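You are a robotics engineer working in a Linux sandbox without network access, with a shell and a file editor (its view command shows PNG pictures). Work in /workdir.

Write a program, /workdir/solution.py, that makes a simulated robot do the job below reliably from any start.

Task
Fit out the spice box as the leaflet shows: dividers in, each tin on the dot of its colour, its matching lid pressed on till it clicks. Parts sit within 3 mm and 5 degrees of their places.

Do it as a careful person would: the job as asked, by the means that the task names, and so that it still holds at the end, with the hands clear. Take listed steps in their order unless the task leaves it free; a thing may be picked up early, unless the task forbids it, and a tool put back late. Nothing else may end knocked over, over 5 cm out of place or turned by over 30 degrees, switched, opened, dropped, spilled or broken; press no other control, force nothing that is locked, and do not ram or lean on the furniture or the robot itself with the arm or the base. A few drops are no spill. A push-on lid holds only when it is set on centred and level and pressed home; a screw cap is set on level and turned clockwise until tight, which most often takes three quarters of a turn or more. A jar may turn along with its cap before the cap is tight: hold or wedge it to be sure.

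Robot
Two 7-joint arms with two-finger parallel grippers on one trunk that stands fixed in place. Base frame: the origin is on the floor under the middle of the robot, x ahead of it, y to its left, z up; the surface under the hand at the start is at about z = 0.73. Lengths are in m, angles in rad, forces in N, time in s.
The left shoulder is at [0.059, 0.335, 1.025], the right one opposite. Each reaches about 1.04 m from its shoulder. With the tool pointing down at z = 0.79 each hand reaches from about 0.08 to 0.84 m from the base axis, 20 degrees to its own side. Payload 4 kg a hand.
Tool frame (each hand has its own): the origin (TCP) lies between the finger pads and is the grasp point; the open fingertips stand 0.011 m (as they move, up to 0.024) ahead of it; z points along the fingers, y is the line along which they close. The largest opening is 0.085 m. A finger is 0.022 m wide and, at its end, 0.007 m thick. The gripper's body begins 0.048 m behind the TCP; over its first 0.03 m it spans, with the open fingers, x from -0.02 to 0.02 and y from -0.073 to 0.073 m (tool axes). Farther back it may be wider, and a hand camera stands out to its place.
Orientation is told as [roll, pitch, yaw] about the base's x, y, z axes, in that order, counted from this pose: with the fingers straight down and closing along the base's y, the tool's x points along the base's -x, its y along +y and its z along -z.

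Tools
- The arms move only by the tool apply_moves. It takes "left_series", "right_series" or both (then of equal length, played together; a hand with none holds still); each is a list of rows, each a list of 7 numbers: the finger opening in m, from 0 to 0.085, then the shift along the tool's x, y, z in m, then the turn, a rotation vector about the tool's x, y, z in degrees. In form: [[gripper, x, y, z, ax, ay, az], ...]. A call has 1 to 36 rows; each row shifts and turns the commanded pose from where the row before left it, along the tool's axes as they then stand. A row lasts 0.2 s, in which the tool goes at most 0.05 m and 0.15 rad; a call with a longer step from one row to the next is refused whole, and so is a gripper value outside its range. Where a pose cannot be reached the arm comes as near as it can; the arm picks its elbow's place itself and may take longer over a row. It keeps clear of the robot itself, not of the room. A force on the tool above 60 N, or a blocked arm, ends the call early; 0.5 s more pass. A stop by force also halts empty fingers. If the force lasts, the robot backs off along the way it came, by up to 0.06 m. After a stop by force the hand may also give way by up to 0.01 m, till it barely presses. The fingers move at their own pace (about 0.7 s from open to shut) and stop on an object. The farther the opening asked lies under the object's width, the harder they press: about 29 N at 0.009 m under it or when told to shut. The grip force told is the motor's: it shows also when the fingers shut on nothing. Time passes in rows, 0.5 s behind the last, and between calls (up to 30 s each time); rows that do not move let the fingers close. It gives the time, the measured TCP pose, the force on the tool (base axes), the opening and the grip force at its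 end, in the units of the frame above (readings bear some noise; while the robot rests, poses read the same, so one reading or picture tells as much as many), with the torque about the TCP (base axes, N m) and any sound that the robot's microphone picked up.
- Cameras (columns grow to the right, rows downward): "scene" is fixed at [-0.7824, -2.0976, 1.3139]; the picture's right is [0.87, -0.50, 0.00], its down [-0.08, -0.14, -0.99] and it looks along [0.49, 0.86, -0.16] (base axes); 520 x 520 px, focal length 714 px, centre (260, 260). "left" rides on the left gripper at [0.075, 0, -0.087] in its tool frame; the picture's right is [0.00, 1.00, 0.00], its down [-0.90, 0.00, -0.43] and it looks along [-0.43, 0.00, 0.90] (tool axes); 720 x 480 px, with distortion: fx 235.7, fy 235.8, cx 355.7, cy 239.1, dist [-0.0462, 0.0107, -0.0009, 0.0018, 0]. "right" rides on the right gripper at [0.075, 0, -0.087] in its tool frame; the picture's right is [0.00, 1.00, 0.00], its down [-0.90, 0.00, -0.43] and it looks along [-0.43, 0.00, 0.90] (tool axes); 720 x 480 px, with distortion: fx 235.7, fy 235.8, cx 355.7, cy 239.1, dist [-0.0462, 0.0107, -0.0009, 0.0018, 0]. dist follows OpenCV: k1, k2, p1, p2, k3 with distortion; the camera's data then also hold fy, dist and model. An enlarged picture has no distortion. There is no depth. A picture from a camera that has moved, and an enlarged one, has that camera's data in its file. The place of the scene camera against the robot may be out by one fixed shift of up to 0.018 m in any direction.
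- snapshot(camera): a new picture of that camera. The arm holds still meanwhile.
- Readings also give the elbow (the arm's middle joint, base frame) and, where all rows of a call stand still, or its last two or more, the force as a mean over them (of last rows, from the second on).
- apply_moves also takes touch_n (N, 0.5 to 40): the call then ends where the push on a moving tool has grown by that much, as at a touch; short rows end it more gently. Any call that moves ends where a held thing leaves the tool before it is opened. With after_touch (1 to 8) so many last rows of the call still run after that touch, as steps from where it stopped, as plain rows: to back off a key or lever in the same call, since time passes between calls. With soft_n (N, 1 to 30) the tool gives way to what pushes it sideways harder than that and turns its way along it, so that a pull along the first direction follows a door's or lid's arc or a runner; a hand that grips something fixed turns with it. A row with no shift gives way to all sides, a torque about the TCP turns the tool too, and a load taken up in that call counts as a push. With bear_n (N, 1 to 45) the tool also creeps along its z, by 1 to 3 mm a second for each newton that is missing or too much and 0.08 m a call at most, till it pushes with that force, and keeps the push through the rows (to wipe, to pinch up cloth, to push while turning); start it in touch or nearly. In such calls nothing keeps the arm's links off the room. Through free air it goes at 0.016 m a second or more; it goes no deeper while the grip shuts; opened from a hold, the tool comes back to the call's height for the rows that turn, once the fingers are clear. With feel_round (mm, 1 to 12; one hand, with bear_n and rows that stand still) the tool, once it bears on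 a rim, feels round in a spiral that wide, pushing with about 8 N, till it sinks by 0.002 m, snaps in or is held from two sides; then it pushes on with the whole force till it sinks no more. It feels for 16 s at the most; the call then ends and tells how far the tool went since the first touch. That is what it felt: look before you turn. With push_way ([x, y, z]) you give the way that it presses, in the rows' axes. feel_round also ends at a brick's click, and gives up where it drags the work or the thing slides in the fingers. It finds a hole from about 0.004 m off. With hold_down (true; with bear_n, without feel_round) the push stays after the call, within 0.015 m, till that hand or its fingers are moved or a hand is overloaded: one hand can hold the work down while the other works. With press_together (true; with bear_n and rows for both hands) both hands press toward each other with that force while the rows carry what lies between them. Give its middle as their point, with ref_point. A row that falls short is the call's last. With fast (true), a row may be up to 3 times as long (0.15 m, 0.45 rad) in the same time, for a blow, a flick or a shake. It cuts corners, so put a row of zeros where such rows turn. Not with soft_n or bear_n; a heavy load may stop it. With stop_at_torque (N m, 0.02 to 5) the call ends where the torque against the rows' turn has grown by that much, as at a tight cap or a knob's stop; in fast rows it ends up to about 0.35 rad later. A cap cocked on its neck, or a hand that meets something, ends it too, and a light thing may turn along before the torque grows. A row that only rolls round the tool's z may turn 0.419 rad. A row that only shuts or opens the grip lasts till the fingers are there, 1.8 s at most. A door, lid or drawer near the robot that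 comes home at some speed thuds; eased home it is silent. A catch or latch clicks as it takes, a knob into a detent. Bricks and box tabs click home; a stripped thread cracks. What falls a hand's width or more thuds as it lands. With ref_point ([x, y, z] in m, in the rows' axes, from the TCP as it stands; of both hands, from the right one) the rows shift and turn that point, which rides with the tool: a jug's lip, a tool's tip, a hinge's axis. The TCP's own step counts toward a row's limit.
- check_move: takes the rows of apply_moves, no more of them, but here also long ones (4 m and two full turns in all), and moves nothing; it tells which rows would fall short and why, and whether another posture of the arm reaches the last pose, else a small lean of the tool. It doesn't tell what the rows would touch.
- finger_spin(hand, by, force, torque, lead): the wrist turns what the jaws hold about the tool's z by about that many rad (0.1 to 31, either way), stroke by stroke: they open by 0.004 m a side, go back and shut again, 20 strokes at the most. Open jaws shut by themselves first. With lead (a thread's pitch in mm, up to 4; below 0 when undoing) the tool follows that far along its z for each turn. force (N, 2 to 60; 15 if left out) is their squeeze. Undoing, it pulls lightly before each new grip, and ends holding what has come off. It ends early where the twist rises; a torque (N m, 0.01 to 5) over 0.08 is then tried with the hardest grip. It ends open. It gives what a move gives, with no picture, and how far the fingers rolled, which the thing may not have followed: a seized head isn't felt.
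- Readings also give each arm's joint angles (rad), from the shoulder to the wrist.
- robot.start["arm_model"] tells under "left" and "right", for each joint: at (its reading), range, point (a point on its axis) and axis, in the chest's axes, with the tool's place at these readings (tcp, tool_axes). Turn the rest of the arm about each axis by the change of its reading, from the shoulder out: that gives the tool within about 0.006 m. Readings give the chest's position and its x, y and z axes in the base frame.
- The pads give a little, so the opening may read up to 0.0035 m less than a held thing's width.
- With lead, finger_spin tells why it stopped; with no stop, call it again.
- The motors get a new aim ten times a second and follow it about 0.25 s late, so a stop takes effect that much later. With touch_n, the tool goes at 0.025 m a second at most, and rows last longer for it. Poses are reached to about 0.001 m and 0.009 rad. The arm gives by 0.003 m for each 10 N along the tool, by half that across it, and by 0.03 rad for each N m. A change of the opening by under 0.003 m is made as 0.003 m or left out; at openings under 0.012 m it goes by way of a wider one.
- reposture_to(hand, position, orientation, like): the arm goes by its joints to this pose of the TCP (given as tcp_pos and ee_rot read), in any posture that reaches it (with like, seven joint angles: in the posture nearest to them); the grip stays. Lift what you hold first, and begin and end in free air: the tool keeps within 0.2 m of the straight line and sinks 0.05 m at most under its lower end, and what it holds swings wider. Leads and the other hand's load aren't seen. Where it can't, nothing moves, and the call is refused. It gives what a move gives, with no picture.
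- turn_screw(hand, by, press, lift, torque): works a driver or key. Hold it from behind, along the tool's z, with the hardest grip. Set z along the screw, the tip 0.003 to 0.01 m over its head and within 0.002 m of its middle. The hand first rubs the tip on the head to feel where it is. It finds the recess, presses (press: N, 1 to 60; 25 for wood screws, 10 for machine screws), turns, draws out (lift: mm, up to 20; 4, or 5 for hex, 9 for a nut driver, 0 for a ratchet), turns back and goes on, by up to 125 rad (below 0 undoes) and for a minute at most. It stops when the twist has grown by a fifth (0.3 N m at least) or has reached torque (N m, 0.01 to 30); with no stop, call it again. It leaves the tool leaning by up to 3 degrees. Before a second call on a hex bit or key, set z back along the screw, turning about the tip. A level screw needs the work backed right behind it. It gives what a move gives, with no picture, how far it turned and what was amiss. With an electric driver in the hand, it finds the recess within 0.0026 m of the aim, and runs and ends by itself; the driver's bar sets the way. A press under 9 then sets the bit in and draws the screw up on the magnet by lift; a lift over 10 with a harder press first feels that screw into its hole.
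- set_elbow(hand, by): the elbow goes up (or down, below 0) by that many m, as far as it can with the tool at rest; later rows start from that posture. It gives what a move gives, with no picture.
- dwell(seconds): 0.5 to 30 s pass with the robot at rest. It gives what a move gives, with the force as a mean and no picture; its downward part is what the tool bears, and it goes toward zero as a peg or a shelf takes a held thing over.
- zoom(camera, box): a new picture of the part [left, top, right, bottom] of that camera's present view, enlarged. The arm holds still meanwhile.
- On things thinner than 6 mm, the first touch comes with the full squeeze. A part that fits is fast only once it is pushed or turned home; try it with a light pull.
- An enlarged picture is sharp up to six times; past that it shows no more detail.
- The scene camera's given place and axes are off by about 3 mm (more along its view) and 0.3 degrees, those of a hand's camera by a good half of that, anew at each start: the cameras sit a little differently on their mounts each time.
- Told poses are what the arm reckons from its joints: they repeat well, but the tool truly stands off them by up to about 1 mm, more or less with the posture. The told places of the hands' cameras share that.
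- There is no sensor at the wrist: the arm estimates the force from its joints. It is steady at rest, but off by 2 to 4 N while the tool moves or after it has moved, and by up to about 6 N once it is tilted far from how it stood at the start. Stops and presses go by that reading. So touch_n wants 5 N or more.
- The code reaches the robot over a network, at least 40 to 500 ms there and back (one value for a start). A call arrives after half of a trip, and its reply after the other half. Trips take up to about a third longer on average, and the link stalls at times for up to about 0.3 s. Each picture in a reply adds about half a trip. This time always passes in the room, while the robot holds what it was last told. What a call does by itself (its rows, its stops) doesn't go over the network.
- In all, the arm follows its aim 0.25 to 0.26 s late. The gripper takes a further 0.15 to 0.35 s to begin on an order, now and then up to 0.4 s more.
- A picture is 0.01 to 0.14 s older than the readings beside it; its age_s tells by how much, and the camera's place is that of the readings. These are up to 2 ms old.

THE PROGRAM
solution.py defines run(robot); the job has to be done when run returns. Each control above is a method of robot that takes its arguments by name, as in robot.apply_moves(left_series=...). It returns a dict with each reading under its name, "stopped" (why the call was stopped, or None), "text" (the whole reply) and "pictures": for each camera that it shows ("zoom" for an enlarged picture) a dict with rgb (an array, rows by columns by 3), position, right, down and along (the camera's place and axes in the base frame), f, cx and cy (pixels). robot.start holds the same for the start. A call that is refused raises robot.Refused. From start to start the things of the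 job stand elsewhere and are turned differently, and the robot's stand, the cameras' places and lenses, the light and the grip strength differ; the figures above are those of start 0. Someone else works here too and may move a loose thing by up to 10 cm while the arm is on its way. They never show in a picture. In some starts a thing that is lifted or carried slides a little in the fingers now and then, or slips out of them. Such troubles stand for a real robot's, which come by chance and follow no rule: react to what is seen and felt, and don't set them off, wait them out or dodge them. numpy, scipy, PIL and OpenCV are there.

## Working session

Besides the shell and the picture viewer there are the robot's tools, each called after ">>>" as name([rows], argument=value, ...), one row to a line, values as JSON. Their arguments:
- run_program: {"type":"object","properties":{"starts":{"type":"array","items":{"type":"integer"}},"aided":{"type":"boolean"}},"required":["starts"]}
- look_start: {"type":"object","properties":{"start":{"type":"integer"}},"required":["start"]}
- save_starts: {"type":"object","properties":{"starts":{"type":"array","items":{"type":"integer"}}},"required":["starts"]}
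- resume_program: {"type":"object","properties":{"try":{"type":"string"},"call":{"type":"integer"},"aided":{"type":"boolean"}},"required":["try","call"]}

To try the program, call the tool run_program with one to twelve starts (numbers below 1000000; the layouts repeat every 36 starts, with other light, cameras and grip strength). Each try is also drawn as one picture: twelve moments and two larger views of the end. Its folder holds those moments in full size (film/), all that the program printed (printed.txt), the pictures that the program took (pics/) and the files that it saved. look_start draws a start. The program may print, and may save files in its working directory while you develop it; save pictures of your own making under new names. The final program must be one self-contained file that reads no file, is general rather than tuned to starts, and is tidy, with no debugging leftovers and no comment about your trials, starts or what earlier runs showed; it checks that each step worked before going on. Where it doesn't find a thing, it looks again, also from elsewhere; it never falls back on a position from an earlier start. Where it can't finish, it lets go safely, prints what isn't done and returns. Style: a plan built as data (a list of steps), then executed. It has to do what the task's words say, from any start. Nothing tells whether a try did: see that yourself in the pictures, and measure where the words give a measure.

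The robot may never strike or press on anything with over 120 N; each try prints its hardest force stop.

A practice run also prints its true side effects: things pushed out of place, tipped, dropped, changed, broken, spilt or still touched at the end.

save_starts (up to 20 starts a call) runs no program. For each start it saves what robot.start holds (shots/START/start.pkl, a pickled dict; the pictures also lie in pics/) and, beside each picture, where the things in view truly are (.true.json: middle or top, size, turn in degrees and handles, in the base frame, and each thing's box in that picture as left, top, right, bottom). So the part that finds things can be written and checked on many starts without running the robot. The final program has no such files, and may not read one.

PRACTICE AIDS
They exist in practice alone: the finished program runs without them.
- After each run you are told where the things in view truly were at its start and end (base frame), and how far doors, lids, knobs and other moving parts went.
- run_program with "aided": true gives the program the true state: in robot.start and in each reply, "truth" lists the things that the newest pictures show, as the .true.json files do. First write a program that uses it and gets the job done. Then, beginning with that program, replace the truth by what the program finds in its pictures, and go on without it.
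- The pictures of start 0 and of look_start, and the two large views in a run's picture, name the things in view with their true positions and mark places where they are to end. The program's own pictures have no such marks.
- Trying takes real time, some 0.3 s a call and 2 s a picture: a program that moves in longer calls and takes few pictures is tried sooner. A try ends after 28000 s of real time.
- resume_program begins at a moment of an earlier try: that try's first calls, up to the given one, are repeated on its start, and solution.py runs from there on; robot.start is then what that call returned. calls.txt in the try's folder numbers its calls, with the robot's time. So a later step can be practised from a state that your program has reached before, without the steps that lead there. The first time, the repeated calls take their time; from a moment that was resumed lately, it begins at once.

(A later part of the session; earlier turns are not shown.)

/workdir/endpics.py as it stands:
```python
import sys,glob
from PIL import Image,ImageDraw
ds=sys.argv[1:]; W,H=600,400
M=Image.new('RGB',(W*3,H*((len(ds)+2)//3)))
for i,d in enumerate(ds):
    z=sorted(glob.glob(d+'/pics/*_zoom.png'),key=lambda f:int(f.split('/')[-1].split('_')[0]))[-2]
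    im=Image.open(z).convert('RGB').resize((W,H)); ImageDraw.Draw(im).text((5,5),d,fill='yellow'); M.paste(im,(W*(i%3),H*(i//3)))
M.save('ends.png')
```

View /workdir/ends.png

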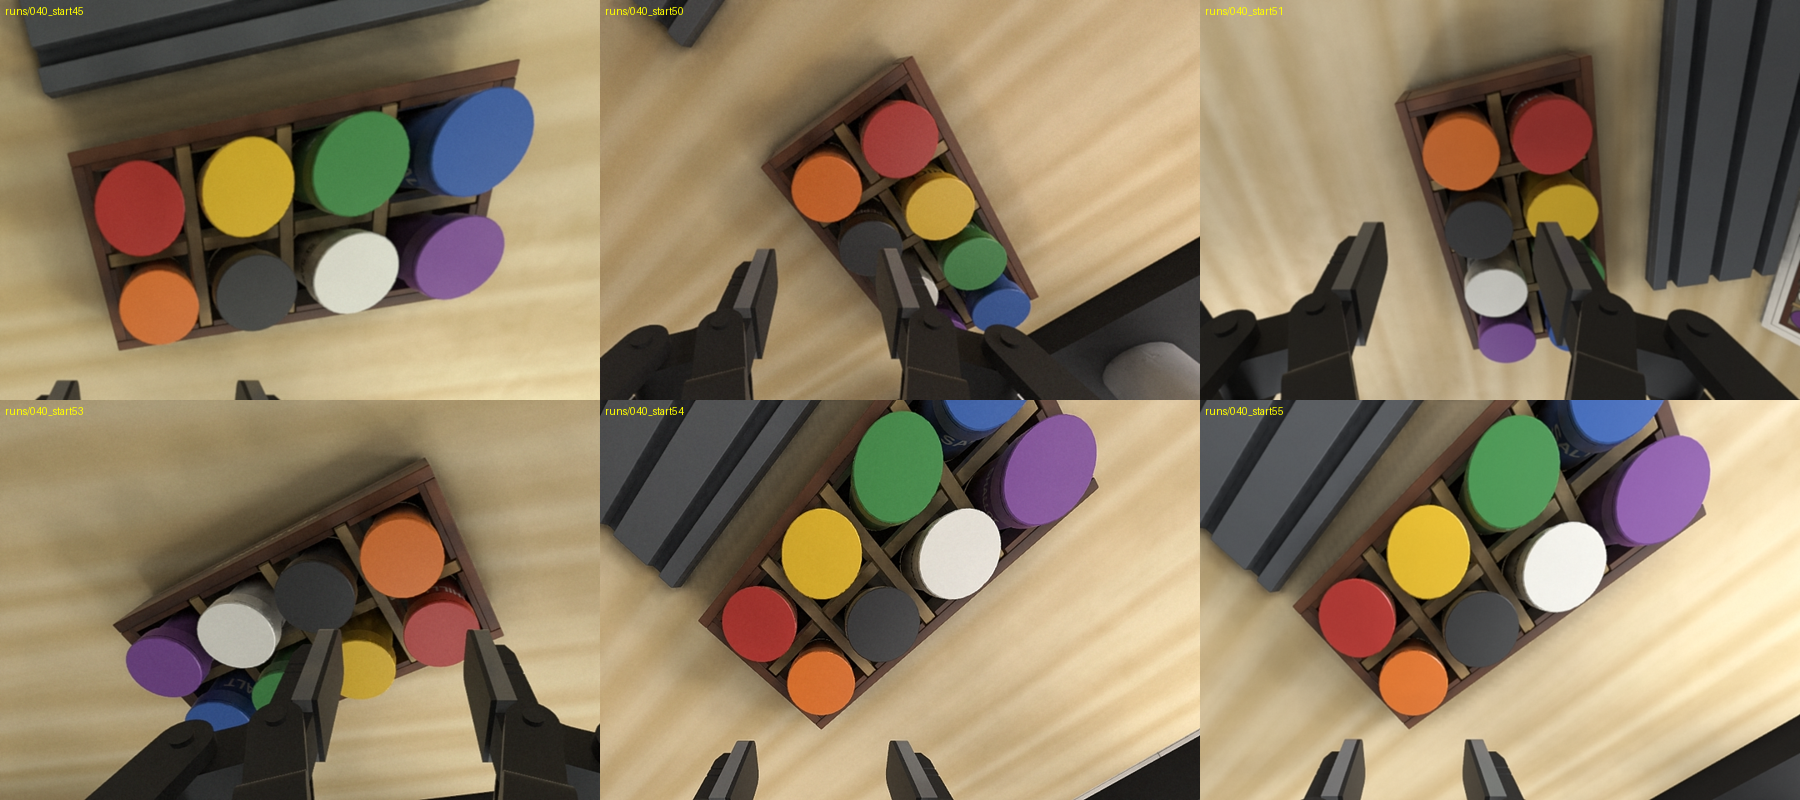

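>>> run_program(starts=[56,62,65,66,68,69], aided=false)

```text
start 56: the program ran to its end; ended at 1182 s after 790 calls; force stops 0; side effects: none; picture: runs/041_start56/film.png
truly, at the start (base frame, m): spice box middle [0.561, 0.3, 0.754], turned -90.0 degrees; long divider middle [0.665, 0.319, 0.754], turned -88.0 degrees; short divider middle [0.698, 0.516, 0.746], turned -103.0 degrees; short divider middle [0.575, 0.027, 0.746], turned 89.0 degrees; short divider middle [0.745, 0.322, 0.754], turned -88.0 degrees; red tin middle [0.762, 0.662, 0.759], turned 107.0 degrees; yellow tin middle [0.59, 0.598, 0.759], turned -73.0 degrees; green tin middle [0.46, 0.491, 0.759], turned -27.0 degrees; blue tin middle [0.549, 0.71, 0.759], turned 95.0 degrees; orange tin middle [0.568, 0.484, 0.759], turned 90.0 degrees; black tin middle [0.424, 0.611, 0.759], turned -62.0 degrees; white tin middle [0.345, 0.679, 0.759], turned -9.0 degrees; purple tin middle [0.638, 0.665, 0.759], turned 163.0 degrees; red lid middle [0.522, 0.091, 0.737], turned -26.0 degrees; yellow lid middle [0.697, 0.092, 0.737], turned -79.0 degrees; green lid middle [0.35, 0.233, 0.737], turned -66.0 degrees
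truly, at the end (base frame, m): spice box middle [0.561, 0.3, 0.754], turned -90.0 degrees; long divider middle [0.561, 0.3, 0.762], turned -90.0 degrees; short divider middle [0.561, 0.358, 0.762], turned -180.0 degrees; short divider middle [0.561, 0.3, 0.762], turned -180.0 degrees; short divider middle [0.561, 0.242, 0.762], turned -180.0 degrees; red tin middle [0.59, 0.387, 0.775], turned 123.0 degrees; yellow tin middle [0.59, 0.329, 0.775], turned -57.0 degrees; green tin middle [0.59, 0.271, 0.775], turned -87.0 degrees; blue tin middle [0.59, 0.212, 0.775], turned 50.0 degrees; orange tin middle [0.532, 0.387, 0.775], turned 120.0 degrees; black tin middle [0.533, 0.328, 0.775], turned -61.0 degrees; white tin middle [0.532, 0.272, 0.775], turned -10.0 degrees; purple tin middle [0.533, 0.213, 0.775], turned 134.0 degrees; red lid middle [0.59, 0.387, 0.801], turned -41.0 degrees; yellow lid middle [0.59, 0.329, 0.801], turned -19.0 degrees; green lid middle [0.59, 0.271, 0.801], turned -97.0 degrees
short divider: the short divider has slid in the fingers
orange lid: the orange lid has slid in the fingers

start 62: the program ran to its end; ended at 932 s after 715 calls; force stops 0; side effects: none; picture: runs/041_start62/film.png
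truly, at the start (base frame, m): spice box middle [0.525, 0.285, 0.754], turned -91.0 degrees; long divider middle [0.37, 0.254, 0.746], turned -100.0 degrees; short divider middle [0.633, 0.464, 0.746], turned -179.0 degrees; short divider middle [0.465, 0.11, 0.746], turned -18.0 degrees; short divider middle [0.754, 0.29, 0.754], turned -87.0 degrees; red tin middle [0.583, 0.654, 0.759], turned 69.0 degrees; yellow tin middle [0.305, 0.599, 0.759], turned -138.0 degrees; green tin middle [0.543, 0.581, 0.759], turned -139.0 degrees; blue tin middle [0.41, 0.733, 0.759], turned 16.0 degrees; orange tin middle [0.759, 0.563, 0.759], turned -60.0 degrees; black tin middle [0.354, 0.465, 0.759], turned 157.0 degrees; white tin middle [0.524, 0.495, 0.759], turned 134.0 degrees; purple tin middle [0.655, 0.677, 0.759], turned -91.0 degrees; red lid middle [0.565, 0.041, 0.737], turned -110.0 degrees; yellow lid middle [0.724, -0.089, 0.737], turned -126.0 degrees; green lid middle [0.644, 0.102, 0.737], turned 96.0 degrees
truly, at the end (base frame, m): spice box middle [0.525, 0.285, 0.754], turned -91.0 degrees; long divider middle [0.525, 0.285, 0.762], turned -91.0 degrees; short divider middle [0.524, 0.284, 0.762], turned 179.0 degrees; short divider middle [0.526, 0.343, 0.762], turned -1.0 degrees; red tin middle [0.557, 0.371, 0.775], turned 83.0 degrees; yellow tin middle [0.555, 0.313, 0.775], turned -139.0 degrees; orange tin middle [0.498, 0.373, 0.775], turned -16.0 degrees; black tin middle [0.497, 0.314, 0.775], turned 171.0 degrees; white tin middle [0.495, 0.256, 0.775], turned 73.0 degrees; purple tin middle [0.494, 0.199, 0.775], turned -122.0 degrees; red lid middle [0.557, 0.371, 0.801], turned -36.0 degrees; yellow lid middle [0.555, 0.313,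 0.801], turned -53.0 degrees; orange lid middle [0.498, 0.373, 0.801], turned -147.0 degrees; black lid middle [0.497, 0.314, 0.801], turned 76.0 degrees; white lid middle [0.495, 0.256, 0.801], turned -102.0 degrees; purple lid middle [0.494, 0.199, 0.801], turned -134.0 degrees

start 65: the program ran to its end; ended at 1056 s after 802 calls; force stops 0; side effects: none; picture: runs/041_start65/film.png
truly, at the start (base frame, m): spice box middle [0.556, 0.284, 0.754], turned -92.0 degrees; long divider middle [0.676, 0.303, 0.754], turned -90.0 degrees; short divider middle [0.671, 0.584, 0.746], turned 69.0 degrees; short divider middle [0.42, 0.198, 0.746], turned 120.0 degrees; short divider middle [0.756, 0.303, 0.754], turned -90.0 degrees; red tin middle [0.331, 0.564, 0.759], turned 116.0 degrees; yellow tin middle [0.392, 0.716, 0.759], turned -172.0 degrees; green tin middle [0.74, 0.689, 0.759], turned 79.0 degrees; blue tin middle [0.533, 0.585, 0.759], turned -71.0 degrees; orange tin middle [0.57, 0.456, 0.759], turned -31.0 degrees; black tin middle [0.519, 0.71, 0.759], turned 169.0 degrees; white tin middle [0.476, 0.484, 0.759], turned 128.0 degrees; purple tin middle [0.414, 0.581, 0.759], turned 35.0 degrees; red lid middle [0.426, 0.012, 0.737], turned -111.0 degrees; yellow lid middle [0.423, 0.392, 0.737], turned 92.0 degrees; green lid middle [0.683, 0.069, 0.737], turned 60.0 degrees
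truly, at the end (base frame, m): spice box middle [0.556, 0.284, 0.754], turned -92.0 degrees; long divider middle [0.556, 0.284, 0.762], turned -92.0 degrees; short divider middle [0.556, 0.284, 0.762], turned -2.0 degrees; short divider middle [0.559, 0.342, 0.762], turned 178.0 degrees; short divider middle [0.554, 0.226, 0.762], turned -2.0 degrees; red tin middle [0.59, 0.371, 0.775], turned 114.0 degrees; yellow tin middle [0.588, 0.312, 0.775], turned -174.0 degrees; blue tin middle [0.582, 0.197, 0.775], turned -104.0 degrees; orange tin middle [0.532, 0.373, 0.775], turned -3.0 degrees; black tin middle [0.53, 0.314, 0.775], turned 166.0 degrees; white tin middle [0.527, 0.258, 0.775], turned 65.0 degrees; purple tin middle [0.524, 0.199, 0.775], turned 2.0 degrees; red lid middle [0.59, 0.371, 0.801], turned -114.0 degrees; yellow lid middle [0.588, 0.312, 0.801], turned 30.0 degrees; green lid middle [0.585, 0.254, 0.801], turned 43.0 degrees; blue lid middle [0.582, 0.197, 0.801], turned 137.0 degrees

start 66: the program ran to its end; ended at 1196 s after 763 calls; force stops 0; side effects: none; picture: runs/041_start66/film.png
truly, at the start (base frame, m): spice box middle [0.577, 0.311, 0.754], turned -90.0 degrees; long divider middle [0.681, 0.3, 0.754], turned -90.0 degrees; short divider middle [0.721, 0.374, 0.754], turned -90.0 degrees; short divider middle [0.721, 0.226, 0.754], turned -90.0 degrees; short divider middle [0.761, 0.3, 0.754], turned -90.0 degrees; red tin middle [0.625, 0.736, 0.759], turned -43.0 degrees; yellow tin middle [0.745, 0.536, 0.759], turned 174.0 degrees; green tin middle [0.353, 0.276, 0.759], turned 87.0 degrees; blue tin middle [0.398, 0.435, 0.759], turned 22.0 degrees; orange tin middle [0.646,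 0.534, 0.759], turned -179.0 degrees; black tin middle [0.571, 0.587, 0.759], turned 173.0 degrees; white tin middle [0.318, 0.558, 0.759], turned -105.0 degrees; purple tin middle [0.658, 0.642, 0.759], turned 144.0 degrees; red lid middle [0.664, 0.065, 0.737], turned 155.0 degrees; yellow lid middle [0.747, 0.056, 0.737], turned 88.0 degrees; green lid middle [0.546, 0.08, 0.737], turned 119.0 degrees
truly, at the end (base frame, m): spice box middle [0.577, 0.311, 0.754], turned -90.0 degrees; long divider middle [0.577, 0.311, 0.762], turned -90.0 degrees; short divider middle [0.577, 0.369, 0.762], turned 180.0 degrees; short divider middle [0.577, 0.311, 0.762], turned 0.0 degrees; short divider middle [0.576, 0.253, 0.762], turned -180.0 degrees; red tin middle [0.606, 0.398, 0.775], turned -28.0 degrees; yellow tin middle [0.606, 0.34, 0.775], turned -156.0 degrees; green tin middle [0.606, 0.282, 0.775], turned 57.0 degrees; blue tin middle [0.606, 0.224, 0.775], turned 8.0 degrees; orange tin middle [0.548, 0.397, 0.775], turned -150.0 degrees; black tin middle [0.548, 0.341, 0.775], turned -172.0 degrees; white tin middle [0.548, 0.282, 0.775], turned -103.0 degrees; purple tin middle [0.548, 0.225, 0.775], turned 113.0 degrees; red lid middle [0.606, 0.398, 0.801], turned -130.0 degrees; yellow lid middle [0.606, 0.34, 0.801], turned 58.0 degrees; green lid middle [0.606, 0.282, 0.801], turned -167.0 degrees

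start 68: the program ran to its end; ended at 1048 s after 850 calls; force stops 0; side effects: none; picture: runs/041_start68/film.png
truly, at the start (base frame, m): spice box middle [0.541, 0.383, 0.754], turned -90.0 degrees; long divider middle [0.671, 0.361, 0.754], turned -88.0 degrees; short divider middle [0.645, 0.682, 0.746], turned -92.0 degrees; short divider middle [0.713, 0.288, 0.754], turned -88.0 degrees; short divider middle [0.751, 0.363, 0.754], turned -88.0 degrees; red tin middle [0.359, 0.644, 0.759], turned 128.0 degrees; yellow tin middle [0.574, 0.741, 0.759], turned -66.0 degrees; green tin middle [0.606, 0.553, 0.759], turned -145.0 degrees; blue tin middle [0.66, 0.804, 0.759], turned -75.0 degrees; orange tin middle [0.413, 0.343, 0.759], turned -112.0 degrees; black tin middle [0.426, 0.582, 0.759], turned 90.0 degrees; white tin middle [0.497, 0.645, 0.759], turned -86.0 degrees; purple tin middle [0.396, 0.719, 0.759], turned -115.0 degrees; red lid middle [0.523, -0.031, 0.737], turned 118.0 degrees; yellow lid middle [0.714, 0.162, 0.737], turned 94.0 degrees; green lid middle [0.557, 0.146, 0.737], turned 33.0 degrees
truly, at the end (base frame, m): spice box middle [0.541, 0.383, 0.754], turned -90.0 degrees; long divider middle [0.541, 0.383, 0.762], turned 90.0 degrees; short divider middle [0.541, 0.441, 0.762], turned 180.0 degrees; short divider middle [0.541, 0.382, 0.762], turned 0.0 degrees; short divider middle [0.541, 0.325, 0.762], turned 180.0 degrees; red tin middle [0.571, 0.47, 0.775], turned 127.0 degrees; yellow tin middle [0.571, 0.413, 0.775], turned -66.0 degrees; green tin middle [0.571, 0.355, 0.775], turned -130.0 degrees; blue tin middle [0.569, 0.296, 0.775], turned -120.0 degrees; orange tin middle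 [0.515, 0.471, 0.775], turned -67.0 degrees; black tin middle [0.512, 0.413, 0.775], turned 104.0 degrees; white tin middle [0.513, 0.355, 0.775], turned -71.0 degrees; purple tin middle [0.512, 0.297, 0.775], turned -145.0 degrees; red lid middle [0.571, 0.47, 0.801], turned 117.0 degrees; yellow lid middle [0.571, 0.413, 0.801], turned 154.0 degrees; green lid middle [0.571, 0.355, 0.801], turned 93.0 degrees
long divider: the long divider has slid in the fingers
short divider: the short divider has slid in the fingers

start 69: the program ran to its end; ended at 1035 s after 767 calls; force stops 0; side effects: none; picture: runs/041_start69/film.png
truly, at the start (base frame, m): spice box middle [0.549, 0.303, 0.754], turned -84.0 degrees; long divider middle [0.667, 0.318, 0.754], turned -88.0 degrees; short divider middle [0.704, 0.394, 0.754], turned -88.0 degrees; short divider middle [0.411, 0.385, 0.746], turned -105.0 degrees; short divider middle [0.717, 0.104, 0.746], turned -110.0 degrees; red tin middle [0.429, 0.681, 0.759], turned 63.0 degrees; yellow tin middle [0.728, 0.64, 0.759], turned 149.0 degrees; green tin middle [0.382, 0.511, 0.759], turned 159.0 degrees; blue tin middle [0.632, 0.558, 0.759], turned 103.0 degrees; orange tin middle [0.437, 0.578, 0.759], turned 101.0 degrees; black tin middle [0.532, 0.662, 0.759], turned -19.0 degrees; white tin middle [0.533, 0.591, 0.759], turned 100.0 degrees; purple tin middle [0.694, 0.52, 0.759], turned -176.0 degrees; red lid middle [0.309, 0.016, 0.737], turned -51.0 degrees; yellow lid middle [0.375, 0.271, 0.737], turned 119.0 degrees; green lid middle [0.596, 0.117, 0.737], turned -109.0 degrees
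truly, at the end (base frame, m): spice box middle [0.549, 0.303, 0.754], turned -84.0 degrees; long divider middle [0.549, 0.303, 0.762], turned -84.0 degrees; short divider middle [0.555, 0.245, 0.762], turned -175.0 degrees; short divider middle [0.543, 0.361, 0.762], turned -174.0 degrees; short divider middle [0.549, 0.303, 0.762], turned -174.0 degrees; red tin middle [0.569, 0.393, 0.775], turned 69.0 degrees; orange tin middle [0.512, 0.387, 0.775], turned 122.0 degrees; black tin middle [0.518, 0.329, 0.775], turned 2.0 degrees; white tin middle [0.524, 0.271, 0.775], turned 31.0 degrees; purple tin middle [0.529, 0.213, 0.775], turned 159.0 degrees; red lid middle [0.569, 0.393, 0.801], turned 45.0 degrees; yellow lid middle [0.575, 0.336, 0.801], turned -175.0 degrees; green lid middle [0.581, 0.278, 0.801], turned -13.0 degrees; blue lid middle [0.587, 0.219, 0.801], turned 98.0 degrees; orange lid middle [0.512, 0.387, 0.801], turned 156.0 degrees; black lid middle [0.518, 0.329, 0.801], turned 152.0 degrees
white lid: the fingers met something on their way down to the white lid
white lid: the white lid is not where it was
```

```bash
cd /workdir; cmp solution.py runs/041_start68/solution.py && echo same; cat > e041.txt <<'E'
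56: spice box middle [0.561, 0.3, 0.754], turned -90.0 degrees; long divider middle [0.561, 0.3, 0.762], turned -90.0 degrees; short divider middle [0.561, 0.358, 0.762], turned -180.0 degrees; short divider middle [0.561, 0.3, 0.762], turned -180.0 degrees; short divider middle [0.561, 0.242, 0.762], turned -180.0 degrees; red tin middle [0.59, 0.387, 0.775], turned 123.0 degrees; yellow tin middle [0.59, 0.329, 0.775], turned -57.0 degrees; green tin middle [0.59, 0.271, 0.775], turned -87.0 degrees; blue tin middle [0.59, 0.212, 0.775], turned 50.0 degrees; orange tin middle [0.532, 0.387, 0.775], turned 120.0 degrees; black tin middle [0.533, 0.328, 0.775], turned -61.0 degrees; white tin middle [0.532, 0.272, 0.775], turned -10.0 degrees; purple tin middle [0.533, 0.213, 0.775], turned 134.0 degrees; red lid middle [0.59, 0.387, 0.801], turned -41.0 degrees; yellow lid middle [0.59, 0.329, 0.801], turned -19.0 degrees; green lid middle [0.59, 0.271, 0.801], turned -97.0 degrees
62: spice box middle [0.525, 0.285, 0.754], turned -91.0 degrees; long divider middle [0.525, 0.285, 0.762], turned -91.0 degrees; short divider middle [0.524, 0.284, 0.762], turned 179.0 degrees; short divider middle [0.526, 0.343, 0.762], turned -1.0 degrees; red tin middle [0.557, 0.371, 0.775], turned 83.0 degrees; yellow tin middle [0.555, 0.313, 0.775], turned -139.0 degrees; orange tin middle [0.498, 0.373, 0.775], turned -16.0 degrees; black tin middle [0.497, 0.314, 0.775], turned 171.0 degrees; white tin middle [0.495, 0.256, 0.775], turned 73.0 degrees; purple tin middle [0.494, 0.199, 0.775], turned -122.0 degrees; red lid middle [0.557, 0.371, 0.801], turned -36.0 degrees; yellow lid middle [0.555, 0.313, 0.801], turned -53.0 degrees; orange lid middle [0.498, 0.373, 0.801], turned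 -147.0 degrees; black lid middle [0.497, 0.314, 0.801], turned 76.0 degrees; white lid middle [0.495, 0.256, 0.801], turned -102.0 degrees; purple lid middle [0.494, 0.199, 0.801], turned -134.0 degrees
65: spice box middle [0.556, 0.284, 0.754], turned -92.0 degrees; long divider middle [0.556, 0.284, 0.762], turned -92.0 degrees; short divider middle [0.556, 0.284, 0.762], turned -2.0 degrees; short divider middle [0.559, 0.342, 0.762], turned 178.0 degrees; short divider middle [0.554, 0.226, 0.762], turned -2.0 degrees; red tin middle [0.59, 0.371, 0.775], turned 114.0 degrees; yellow tin middle [0.588, 0.312, 0.775], turned -174.0 degrees; blue tin middle [0.582, 0.197, 0.775], turned -104.0 degrees; orange tin middle [0.532, 0.373, 0.775], turned -3.0 degrees; black tin middle [0.53, 0.314, 0.775], turned 166.0 degrees; white tin middle [0.527, 0.258, 0.775], turned 65.0 degrees; purple tin middle [0.524, 0.199, 0.775], turned 2.0 degrees; red lid middle [0.59, 0.371, 0.801], turned -114.0 degrees; yellow lid middle [0.588, 0.312, 0.801], turned 30.0 degrees; green lid middle [0.585, 0.254, 0.801], turned 43.0 degrees; blue lid middle [0.582, 0.197, 0.801], turned 137.0 degrees
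66: spice box middle [0.577, 0.311, 0.754], turned -90.0 degrees; long divider middle [0.577, 0.311, 0.762], turned -90.0 degrees; short divider middle [0.577, 0.369, 0.762], turned 180.0 degrees; short divider middle [0.577, 0.311, 0.762], turned 0.0 degrees; short divider middle [0.576, 0.253, 0.762], turned -180.0 degrees; red tin middle [0.606, 0.398, 0.775], turned -28.0 degrees; yellow tin middle [0.606, 0.34, 0.775], turned -156.0 degrees; green tin middle [0.606, 0.282, 0.775], turned 57.0 degrees; blue tin middle [0.606, 0.224, 0.775], turned 8.0 degrees; orange tin middle [0.548, 0.397, 0.775], turned -150.0 degrees; black tin middle [0.548, 0.341, 0.775], turned -172.0 degrees; white tin middle [0.548, 0.282, 0.775], turned -103.0 degrees; purple tin middle [0.548, 0.225, 0.775], turned 113.0 degrees; red lid middle [0.606, 0.398, 0.801], turned -130.0 degrees; yellow lid middle [0.606, 0.34, 0.801], turned 58.0 degrees; green lid middle [0.606, 0.282, 0.801], turned -167.0 degrees
68: spice box middle [0.541, 0.383, 0.754], turned -90.0 degrees; long divider middle [0.541, 0.383, 0.762], turned 90.0 degrees; short divider middle [0.541, 0.441, 0.762], turned 180.0 degrees; short divider middle [0.541, 0.382, 0.762], turned 0.0 degrees; short divider middle [0.541, 0.325, 0.762], turned 180.0 degrees; red tin middle [0.571, 0.47, 0.775], turned 127.0 degrees; yellow tin middle [0.571, 0.413, 0.775], turned -66.0 degrees; green tin middle [0.571, 0.355, 0.775], turned -130.0 degrees; blue tin middle [0.569, 0.296, 0.775], turned -120.0 degrees; orange tin middle [0.515, 0.471, 0.775], turned -67.0 degrees; black tin middle [0.512, 0.413, 0.775], turned 104.0 degrees; white tin middle [0.513, 0.355, 0.775], turned -71.0 degrees; purple tin middle [0.512, 0.297,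 0.775], turned -145.0 degrees; red lid middle [0.571, 0.47, 0.801], turned 117.0 degrees; yellow lid middle [0.571, 0.413, 0.801], turned 154.0 degrees; green lid middle [0.571, 0.355, 0.801], turned 93.0 degrees
69: spice box middle [0.549, 0.303, 0.754], turned -84.0 degrees; long divider middle [0.549, 0.303, 0.762], turned -84.0 degrees; short divider middle [0.555, 0.245, 0.762], turned -175.0 degrees; short divider middle [0.543, 0.361, 0.762], turned -174.0 degrees; short divider middle [0.549, 0.303, 0.762], turned -174.0 degrees; red tin middle [0.569, 0.393, 0.775], turned 69.0 degrees; orange tin middle [0.512, 0.387, 0.775], turned 122.0 degrees; black tin middle [0.518, 0.329, 0.775], turned 2.0 degrees; white tin middle [0.524, 0.271, 0.775], turned 31.0 degrees; purple tin middle [0.529, 0.213, 0.775], turned 159.0 degrees; red lid middle [0.569, 0.393, 0.801], turned 45.0 degrees; yellow lid middle [0.575, 0.336, 0.801], turned -175.0 degrees; green lid middle [0.581, 0.278, 0.801], turned -13.0 degrees; blue lid middle [0.587, 0.219, 0.801], turned 98.0 degrees; orange lid middle [0.512, 0.387, 0.801], turned 156.0 degrees; black lid middle [0.518, 0.329, 0.801], turned 152.0 degrees
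E
python3 endchk.py e041.txt; python3 endpics.py runs/041*; tail -42 runs/041_start68/calls.txt | awk '{printf "%s:%s:%s ", $1,$2,substr($4,1,5)} END{print ""}'
```

```text
same
56 15 parts; worst 1.4 mm (black tin); with box yaw unrounded 1.4; worst turn 0 deg; heights [np.float64(0.762), np.float64(0.775), np.float64(0.801)]
62 15 parts; worst 1.6 mm (red tin); with box yaw unrounded 1.4; worst turn 0 deg; heights [np.float64(0.762), np.float64(0.775), np.float64(0.801)]
65 15 parts; worst 2.2 mm (red tin); with box yaw unrounded 2.1; worst turn 0 deg; heights [np.float64(0.762), np.float64(0.775), np.float64(0.801)]
66 15 parts; worst 1.0 mm (black tin); with box yaw unrounded 1.1; worst turn 0 deg; heights [np.float64(0.762), np.float64(0.775), np.float64(0.801)]
68 15 parts; worst 3.2 mm (orange tin); with box yaw unrounded 2.4; worst turn 0 deg; heights [np.float64(0.762), np.float64(0.775), np.float64(0.801)]
69 15 parts; worst 1.1 mm (yellow lid); with box yaw unrounded 1.2; worst turn 1 deg; heights [np.float64(0.762), np.float64(0.775), np.float64(0.801)]
809:1004.0:apply 810:1004.1:zoom 811:1005.3:apply 812:1008.5:apply 813:1008.6:zoom 814:1010.7:apply 815:1011.9:apply 816:1012.9:apply 817:1014.9:apply 818:1016.5:apply 819:1017.9:apply 820:1019.0:apply 821:1019.1:zoom 822:1019.4:zoom 823:1021.7:apply 824:1021.7:zoom 825:1022.0:zoom 826:1023.4:apply 827:1023.5:zoom 828:1023.8:zoom 829:1025.3:apply 830:1025.3:zoom 831:1025.6:zoom 832:1025.9:check 833:1028.1:apply 834:1028.2:zoom 835:1029.3:apply 836:1032.5:apply 837:1032.6:zoom 838:1034.5:apply 839:1035.7:apply 840:1036.7:apply 841:1037.7:apply 842:1038.6:apply 843:1040.7:apply 844:1042.2:apply 845:1043.6:apply 846:1044.8:apply 847:1044.9:zoom 848:1045.1:zoom 849:1046.2:apply 850:1047.8:repos 
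```

View /workdir/ends.png

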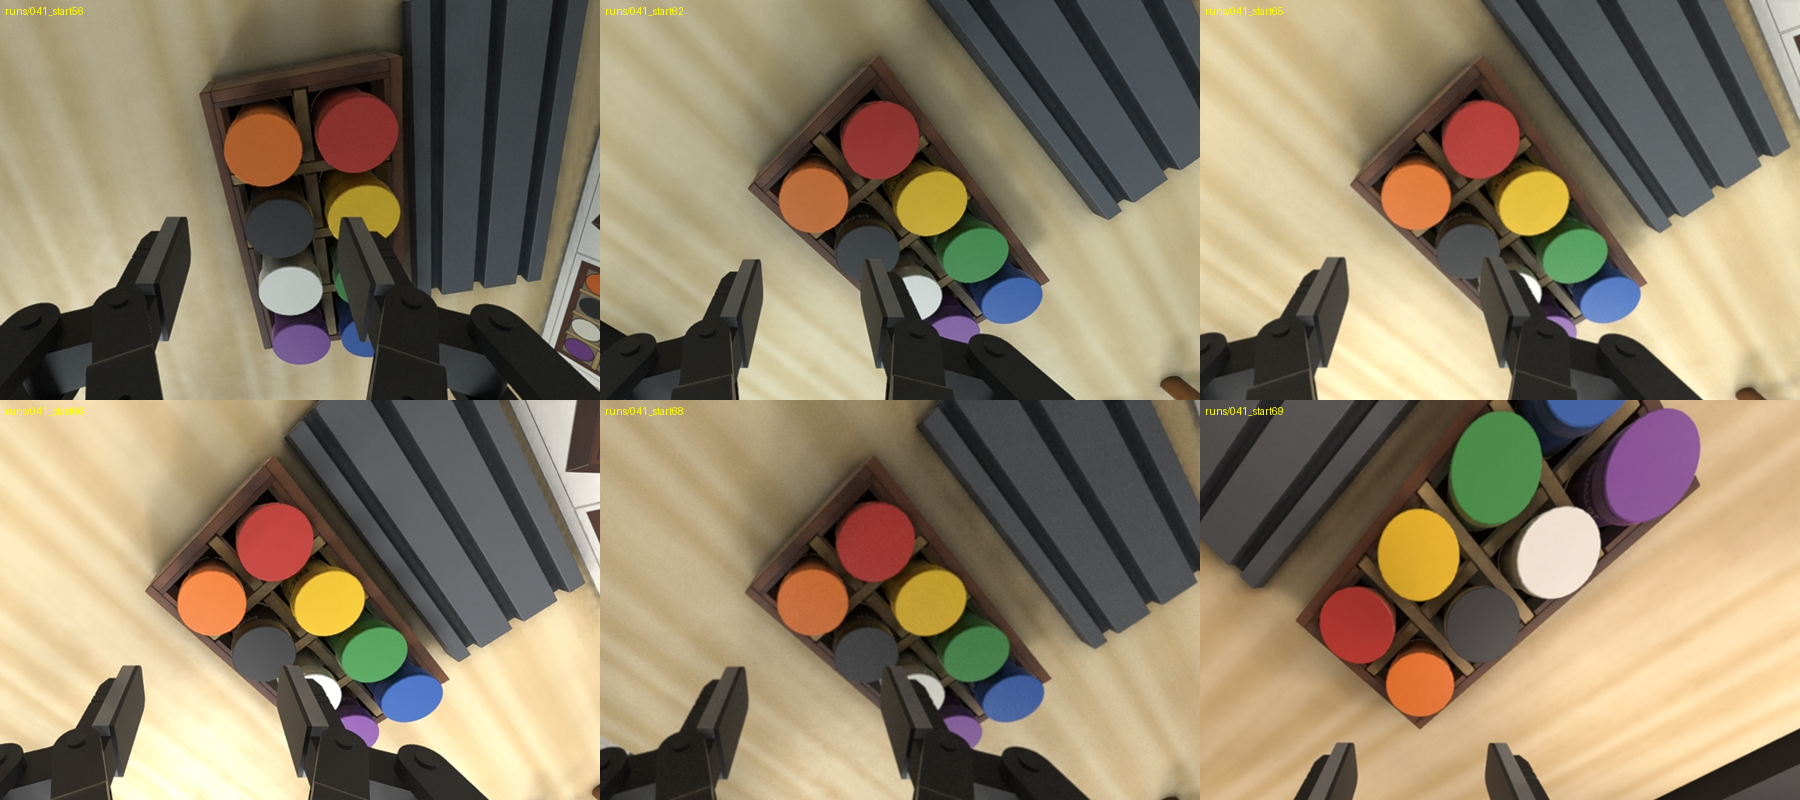

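```bash
cd /workdir; cat src/p2_vision.py; grep -n "def calibrate" -A42 src/p3_scene.py
```

```text
# ---------------------------------------------------------------- pictures

def tints(rgb):
    """Log lightness, red against blue and green against both: shade changes the first alone."""
    r, g, b = np.moveaxis(np.log(np.asarray(rgb, np.float32) + 8), -1, 0)
    return np.stack([(r + g + b) / 3, r - b, g - (r + b) / 2], axis=-1)


def sample(image, pixels):
    flat = np.asarray(pixels, np.float32).reshape(-1, 2)
    padded = np.resize(flat, (len(flat) // 1024 + 1, 1024, 2))
    values = cv2.remap(image, padded, None, cv2.INTER_LINEAR, borderMode=cv2.BORDER_REPLICATE)
    return values.reshape(-1, *image.shape[2:])[:len(flat)].reshape(*np.shape(pixels)[:-1], *image.shape[2:])


@dataclass
class Optics:
    """What is learnt about the hand's camera: how it truly sits, and how the table top looks in it."""
    mount: Pose = field(default_factory=Pose)
    table: np.ndarray = field(default_factory=lambda: np.zeros(3, np.float32))


class Lens:
    """A camera at some pose, on a hand that is open by so much."""

    def __init__(self, data, told, opening, optics):
        self.data, self.told, self.opening, self.optics = data, told, opening, optics
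        self.tool, self.load = told @ CAMERA_IN_TOOL.inverse(), None
        self.height, self.width = data["rgb"].shape[:2]

    @property
    def eye(self):
        return self.told(self.optics.mount.p)

    def project(self, points, mount=None):
        """Pixels and depths of points."""
        data = self.data
        x, y, z = np.moveaxis((self.told @ (mount or self.optics.mount)).inverse()(points), -1, 0)
        z = np.maximum(z, MM)
        x, y = x / z, y / z
        if "dist" in data:
            k1, k2, p1, p2, k3 = data["dist"]
            r2 = x * x + y * y
            gain = 1 + r2 * (k1 + r2 * (k2 + r2 * k3))
            x, y = (x * gain + 2 * p1 * x * y + p2 * (r2 + 2 * x * x),
                    y * gain + 2 * p2 * x * y + p1 * (r2 + 2 * y * y))
        return np.stack([data["cx"] + data["f"] * x, data["cy"] + data.get("fy", data["f"]) * y], axis=-1), z

    def sees(self, points, margin=2 * MM):
        """Which points lie in the picture and are not behind the hand or its load."""
        pixels, _ = self.project(points)
        seen = (pixels > 3).all(-1) & (pixels < [self.width - 4, self.height - 4]).all(-1)
        eye = CAMERA_IN_TOOL.p
        rays = self.tool.inverse()(points) - eye
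        for face in (FINGER_WIDTH / 2 + margin, -FINGER_WIDTH / 2 - margin):
            share = (face - eye[0]) / np.minimum(rays[..., 0], -1e-6)
            aside = np.abs(rays[..., 1] * share) - self.opening / 2
            ahead = eye[2] + rays[..., 2] * share
            behind = fingertip(self.opening) - ahead
            width = np.where(behind > 0.032, np.inf, finger_thickness(behind) + 3 * margin)
            on_finger = (behind > -margin) & (aside > -margin) & (aside < width)
            seen &= (share > 1) | ~(on_finger | (ahead < -BODY_BEHIND_TCP))
        if self.load:
            seen &= ~self.load.hides(self.eye, np.reshape(points, (-1, 3)), margin).reshape(seen.shape)
        return seen


class View(Lens):
    """A picture with its camera."""

    def __init__(self, picture, opening, optics):
        axes = Rotation.from_matrix(np.column_stack([picture["right"], picture["down"], picture["along"]]))
        super().__init__(picture, Pose(picture["position"], axes.as_matrix()), opening, optics)
        self.smooth = cv2.GaussianBlur(picture["rgb"].astype(np.float32), (0, 0), 0.8 if "dist" in picture else 1.2)

    def tint(self, points):
        """The tint at these points against that of the table top."""
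        return tints(sample(self.smooth, self.project(points)[0])) - self.optics.table


@functools.lru_cache(maxsize=6)
def relief(view):
    """How lightness and hue change along the rows and the columns of a picture, and how light it is there."""
    opponents = cv2.transform(view.smooth, np.array([[1 / 3, 1 / 3, 1 / 3], [1, 0, -1], [-0.7, 1.4, -0.7]]))
    return ([cv2.Sobel(opponents, -1, dx, 1 - dx, scale=1 / 8) for dx in (1, 0)],
            cv2.GaussianBlur(opponents[..., 0], (0, 0), 3) + 25)


def mismatch(tint, wanted):
    """How far tints lie from a wanted one; shade and gloss count little."""
    return np.linalg.norm((tint - np.asarray(wanted, np.float32)) * np.float32([0.35, 0.7, 1.3]), axis=-1)


# ---------------------------------------------------------------- fitting edges to pictures

class Profiles:
    """How strong an edge a view shows at each offset across each edge point of a thing that is in sight."""

    def __init__(self, view, edges, pose, reach, blocks=()):
        points = pose(edges.points)
        rays = view.eye - points
        rays /= np.linalg.norm(rays, axis=1, keepdims=True)
        shown = (np.einsum("nfk,nk->nf", edges.faces @ pose.R.T, rays).max(1) > 0.12) & view.sees(points)
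        shown &= np.abs(np.sum(edges.tangents @ pose.R.T * rays, 1)) < 0.97
        for block in blocks:
            shown &= ~block.hides(view.eye, points)
        self.view, self.edges = view, edges[shown]
        self.pixels, depth = view.project(points[shown])
        along = view.project(pose(self.edges.points + MM * self.edges.tangents))[0] - self.pixels
        along /= np.linalg.norm(along, axis=1, keepdims=True)
        self.across = along[:, ::-1] * [1, -1]
        self.pixel = depth / view.data["f"]
        self.grain = float(np.median(self.pixel)) if shown.any() else MM
        reach = max(reach, 2.5 * self.grain)
        self.offsets = np.linspace(-reach, reach, 2 * int(min(reach / (0.6 * self.grain), 100)) + 1)
        places = self.pixels[:, None] + (self.across / self.pixel[:, None])[:, None] * self.offsets[:, None]
        slopes, level = relief(view)
        gx, gy = (sample(slope, places) for slope in slopes)
        ax, ay = along.T[:, :, None, None]
        slope = np.linalg.norm(gx * ay - gy * ax, axis=-1) - 0.7 * np.linalg.norm(gx * ax + gy * ay, axis=-1)
        slope = np.maximum(slope, 0) / sample(level, self.pixels)[:, None]
        self.strength = slope / (slope + 0.03)

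    def shifts(self, pose, mount=None):
        """How far each edge point moves across its edge when the thing takes another pose."""
        pixels, _ = self.view.project(pose(self.edges.points), mount)
        return np.sum((pixels - self.pixels) * self.across, 1) * self.pixel

    def peaks(self):
        """Offset and strength of the best edge near each point."""
        s = self.strength
        middle = s[:, 1:-1]
        crest = np.where((middle >= s[:, :-2]) & (middle > s[:, 2:]), middle, 0)
        best = np.argmax(crest * (1 - 0.6 * (self.offsets[1:-1] / self.offsets[-1]) ** 2), axis=1)
        rows = np.arange(len(s))
        a, b, c = (s[rows, best + k] for k in range(3))
        fine = np.clip((a - c) / np.minimum(2 * (a - 2 * b + c), -1e-9), -0.5, 0.5)
        return self.offsets[best + 1] + fine * (self.offsets[1] - self.offsets[0]), crest[rows, best]

    def hits(self, leeway=0.9 * MM):
        """How well the picture bears out each point, from 0 to 1."""
        offset, strength = self.peaks()
        return (np.abs(offset) < max(leeway, 1.1 * self.grain)) * np.clip((strength - 0.15) / 0.2, 0, 1)


@dataclass
class Fit:
    pose: Pose
    profiles: list

    def hits(self, tag=None):
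        return np.concatenate([np.zeros(0)] + [each.hits()[each.edges.tags == (tag or each.edges.tags)]
                                               for each in self.profiles])

    def support(self, tag=None):
        """The share of the edge points in sight (of those with this tag) that the pictures bear out."""
        hits = self.hits(tag)
        return hits.sum() / max(len(hits), 5)

    def sure(self):
        shown = [tag for tag in ("top", "end") if len(self.hits(tag)) > 5]
        return self.support() > 0.5 and all(self.support(tag) > 0.3 for tag in shown)


def search(profiles, pose, span, rounds):
    """The nudge within the span that lays the most edge points on edges, from coarse to fine."""
    free = np.flatnonzero(span)
    rates = [np.column_stack([each.shifts(pose.nudged(0.01 * span * np.eye(6)[k])) / 0.01 for k in free])
             for each in profiles]
    random = np.random.default_rng(0)
    tries = np.vstack([np.zeros(len(free)), random.uniform(-1, 1, (400 * len(free), len(free)))])
    for spread in 0.2 * 0.5 ** np.arange(rounds):
        score = -0.02 * np.mean(tries ** 2, axis=1) * sum(len(rate) for rate in rates)
        for each, rate in zip(profiles, rates):
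            step, count = each.offsets[1] - each.offsets[0], len(each.offsets)
            blur = 0.4 * spread * each.offsets[-1] / step
            wide = ndimage.gaussian_filter1d(ndimage.maximum_filter1d(each.strength, 2 * int(blur) + 1), 0.7 * blur)
            index = np.clip(np.rint(tries @ rate.T / step).astype(int) + count // 2, 0, count - 1)
            score += wide[np.arange(len(rate)), index].sum(1)
        best = tries[np.argsort(-score)[:20]]
        variants = np.repeat(best, 40, 0) + random.normal(0, spread / 2, (800, len(free)))
        tries = np.clip(np.vstack([best, variants]), -1, 1)
    step = np.zeros(6)
    step[free] = best[0] * span[free]
    return pose.nudged(step)


def polish(profiles, pose, span, mount_span=np.zeros(6)):
    """The pose, and the camera's mount if it is given a span, that best fit the nearest edges."""
    spans = np.r_[span, mount_span]
    free = np.flatnonzero(spans)
    mount = profiles[0].view.optics.mount
    seat = np.r_[np.zeros(6), mount.p, Rotation.from_matrix(mount.R).as_rotvec()]

    def unpack(values):
        step = seat.copy()
        step[free] += values * spans[free]
        return pose.nudged(step[:6]), Pose(step[6:9], Rotation.from_rotvec(step[9:]).as_matrix())

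    offsets, strengths = np.hstack([each.peaks() for each in profiles])
    trust = strengths / np.concatenate([np.full(len(each.pixels), 0.06 * MM + 0.25 * each.grain) for each in profiles])
    shifts = np.array([np.concatenate([each.shifts(*unpack(values)) for each in profiles])
                       for values in 0.01 * np.eye(len(free) + 1, len(free), -1)])
    rates, wanted = (shifts[1:] - shifts[0]) / 0.01 * trust, (offsets - shifts[0]) * trust
    values = np.zeros(len(free))
    for leeway in np.maximum(30 * 0.6 ** np.arange(14), 1):
        weighted = rates / (1 + ((values @ rates - wanted) / leeway) ** 2)
        values = np.linalg.solve(weighted @ rates.T + np.eye(len(free)), weighted @ wanted - seat[free] / spans[free])
    return unpack(values)


def fit(views, edges, pose, span, others=(), passes=2):
    """Fits edges, partly hidden by other things, to the views, nudging the pose by about the span at most."""
    span = np.array(span, float)
    extent = np.abs(edges.points - edges.points.mean(0)).max()
    blocks = blocks_near(others, pose.p, extent + 0.1)

    def read(reach):
        profiles = [Profiles(view, edges, pose, reach, blocks) for view in views]
        return [each for each in profiles if len(each.pixels) > 3]

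    sweep = span * np.repeat([1, extent], 3)
    for scale in 0.4 ** np.arange(passes if sweep.max() > MM else 0):
        profiles = read(scale * (np.linalg.norm(sweep[:3]) + sweep[3:].max()))
        if profiles:
            pose = search(profiles, pose, scale * span * (sweep > MM), rounds=4)
    for _ in range(2):
        profiles = read(0.7 * MM)
        if profiles:
            pose, _ = polish(profiles, pose, span)
    return Fit(pose, read(1.4 * MM))


def height_marks(view, edges, pose):
    """The clear edges of a thing that would move in the picture if it sank, each put just where the view shows it."""
    profiles = Profiles(view, edges, pose, 1.4 * MM)
    offsets, strengths = profiles.peaks()
    rates = profiles.shifts(pose.shifted(MM * UP)) / MM
    telling = (np.abs(rates) > 0.35) & (strengths > 0.5)
    marks = profiles.edges[telling].moved(pose)
    marks.points[:, 2] += offsets[telling] / rates[telling]
    return marks


def level_span(pose, along, across, yaw=0.0):
    """The span, in its own axes, of a thing that rests on something level."""
    upward = np.abs(pose.R[2]) > 0.7
    return np.r_[np.where(upward, 0, [along, across, across]), np.where(upward, yaw, 0)]
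119:def calibrate(views, box):
120-    """Learns from views of the box, taken with the hand turned several ways, how the camera truly sits."""
121-    span, mount_span = level_span(box.pose, 5 * MM, 5 * MM, 2 * DEG), np.repeat([0.5 * MM, 0.02 * DEG], 3)
122-    fits = [fit([view], BOX_RIM, box.pose, BOX_SPAN, passes=3) for view in views]
123-    profiles = [each for found in fits if found.sure() for each in found.profiles]
124-    if len(profiles) < 3:
125-        return False
126-    for _ in range(3):
127-        box.pose, views[0].optics.mount = polish(profiles, box.pose, span, mount_span)
128-        profiles = [Profiles(view, SHAPES["box"], box.pose, MM, box.blocks()) for view in views]
129-    return True
130-
131-
132-def colour_misfits(views, thing, others=()):
133-    """How badly each colour suits a tin or a lid."""
134-    radius, _, top = SIZES[thing.kind] / 2
135-    face = thing.pose(np.vstack([ring(radius * share, top, count=12).points for share in (0.3, 0.5, 0.7)]))
136-    paints, spices = ([table[colour] for colour in DOTS] for table in (PAINTS, SPICES))
137-    if thing.kind == "lid":
138-        return dict(zip(DOTS, misfit(views, face, paints, others)))
139-    label = thing.pose(np.vstack([ring(radius, z * MM, count=24).points for z in (-18, -4, 8)]))
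140-    misfits = 0.6 * misfit(views, label, paints, [thing, *others]) + 0.4 * misfit(views, face, spices, others)
141-    return dict(zip(DOTS, misfits))
142-
143-
144-def overlaps(thing, others):
145-    return any(one.body.gap(two.pose(0.8 * SHAPES[two.kind].points)).min() < 0
146-               for other in others if other.kind != "rack" for one, two in ((thing, other), (other, thing)))
147-
148-
149-def find_round(views, kind, colours, others):
150-    """The tins or lids of these colours that stand on the table."""
151-    radius, _, top = SIZES[kind] / 2
152-    if not colours:
153-        return []
154-    found, costs = [], []
155-    for score, pose in Chart(views, TABLE_Z + 2 * top - MM).circles(radius, len(colours) + 8):
156-        pose = pose.shifted((MM - top) * UP)
157-        if score < LEAST_SCORE[kind] or overlaps(Thing(kind, pose), others + found):
158-            continue
159-        fitted = refined(views, kind, pose, others)
160-        found.append(Thing(kind, fitted.pose))
161-        misfits = colour_misfits(best_views(views, pose.p), found[-1], others)
```

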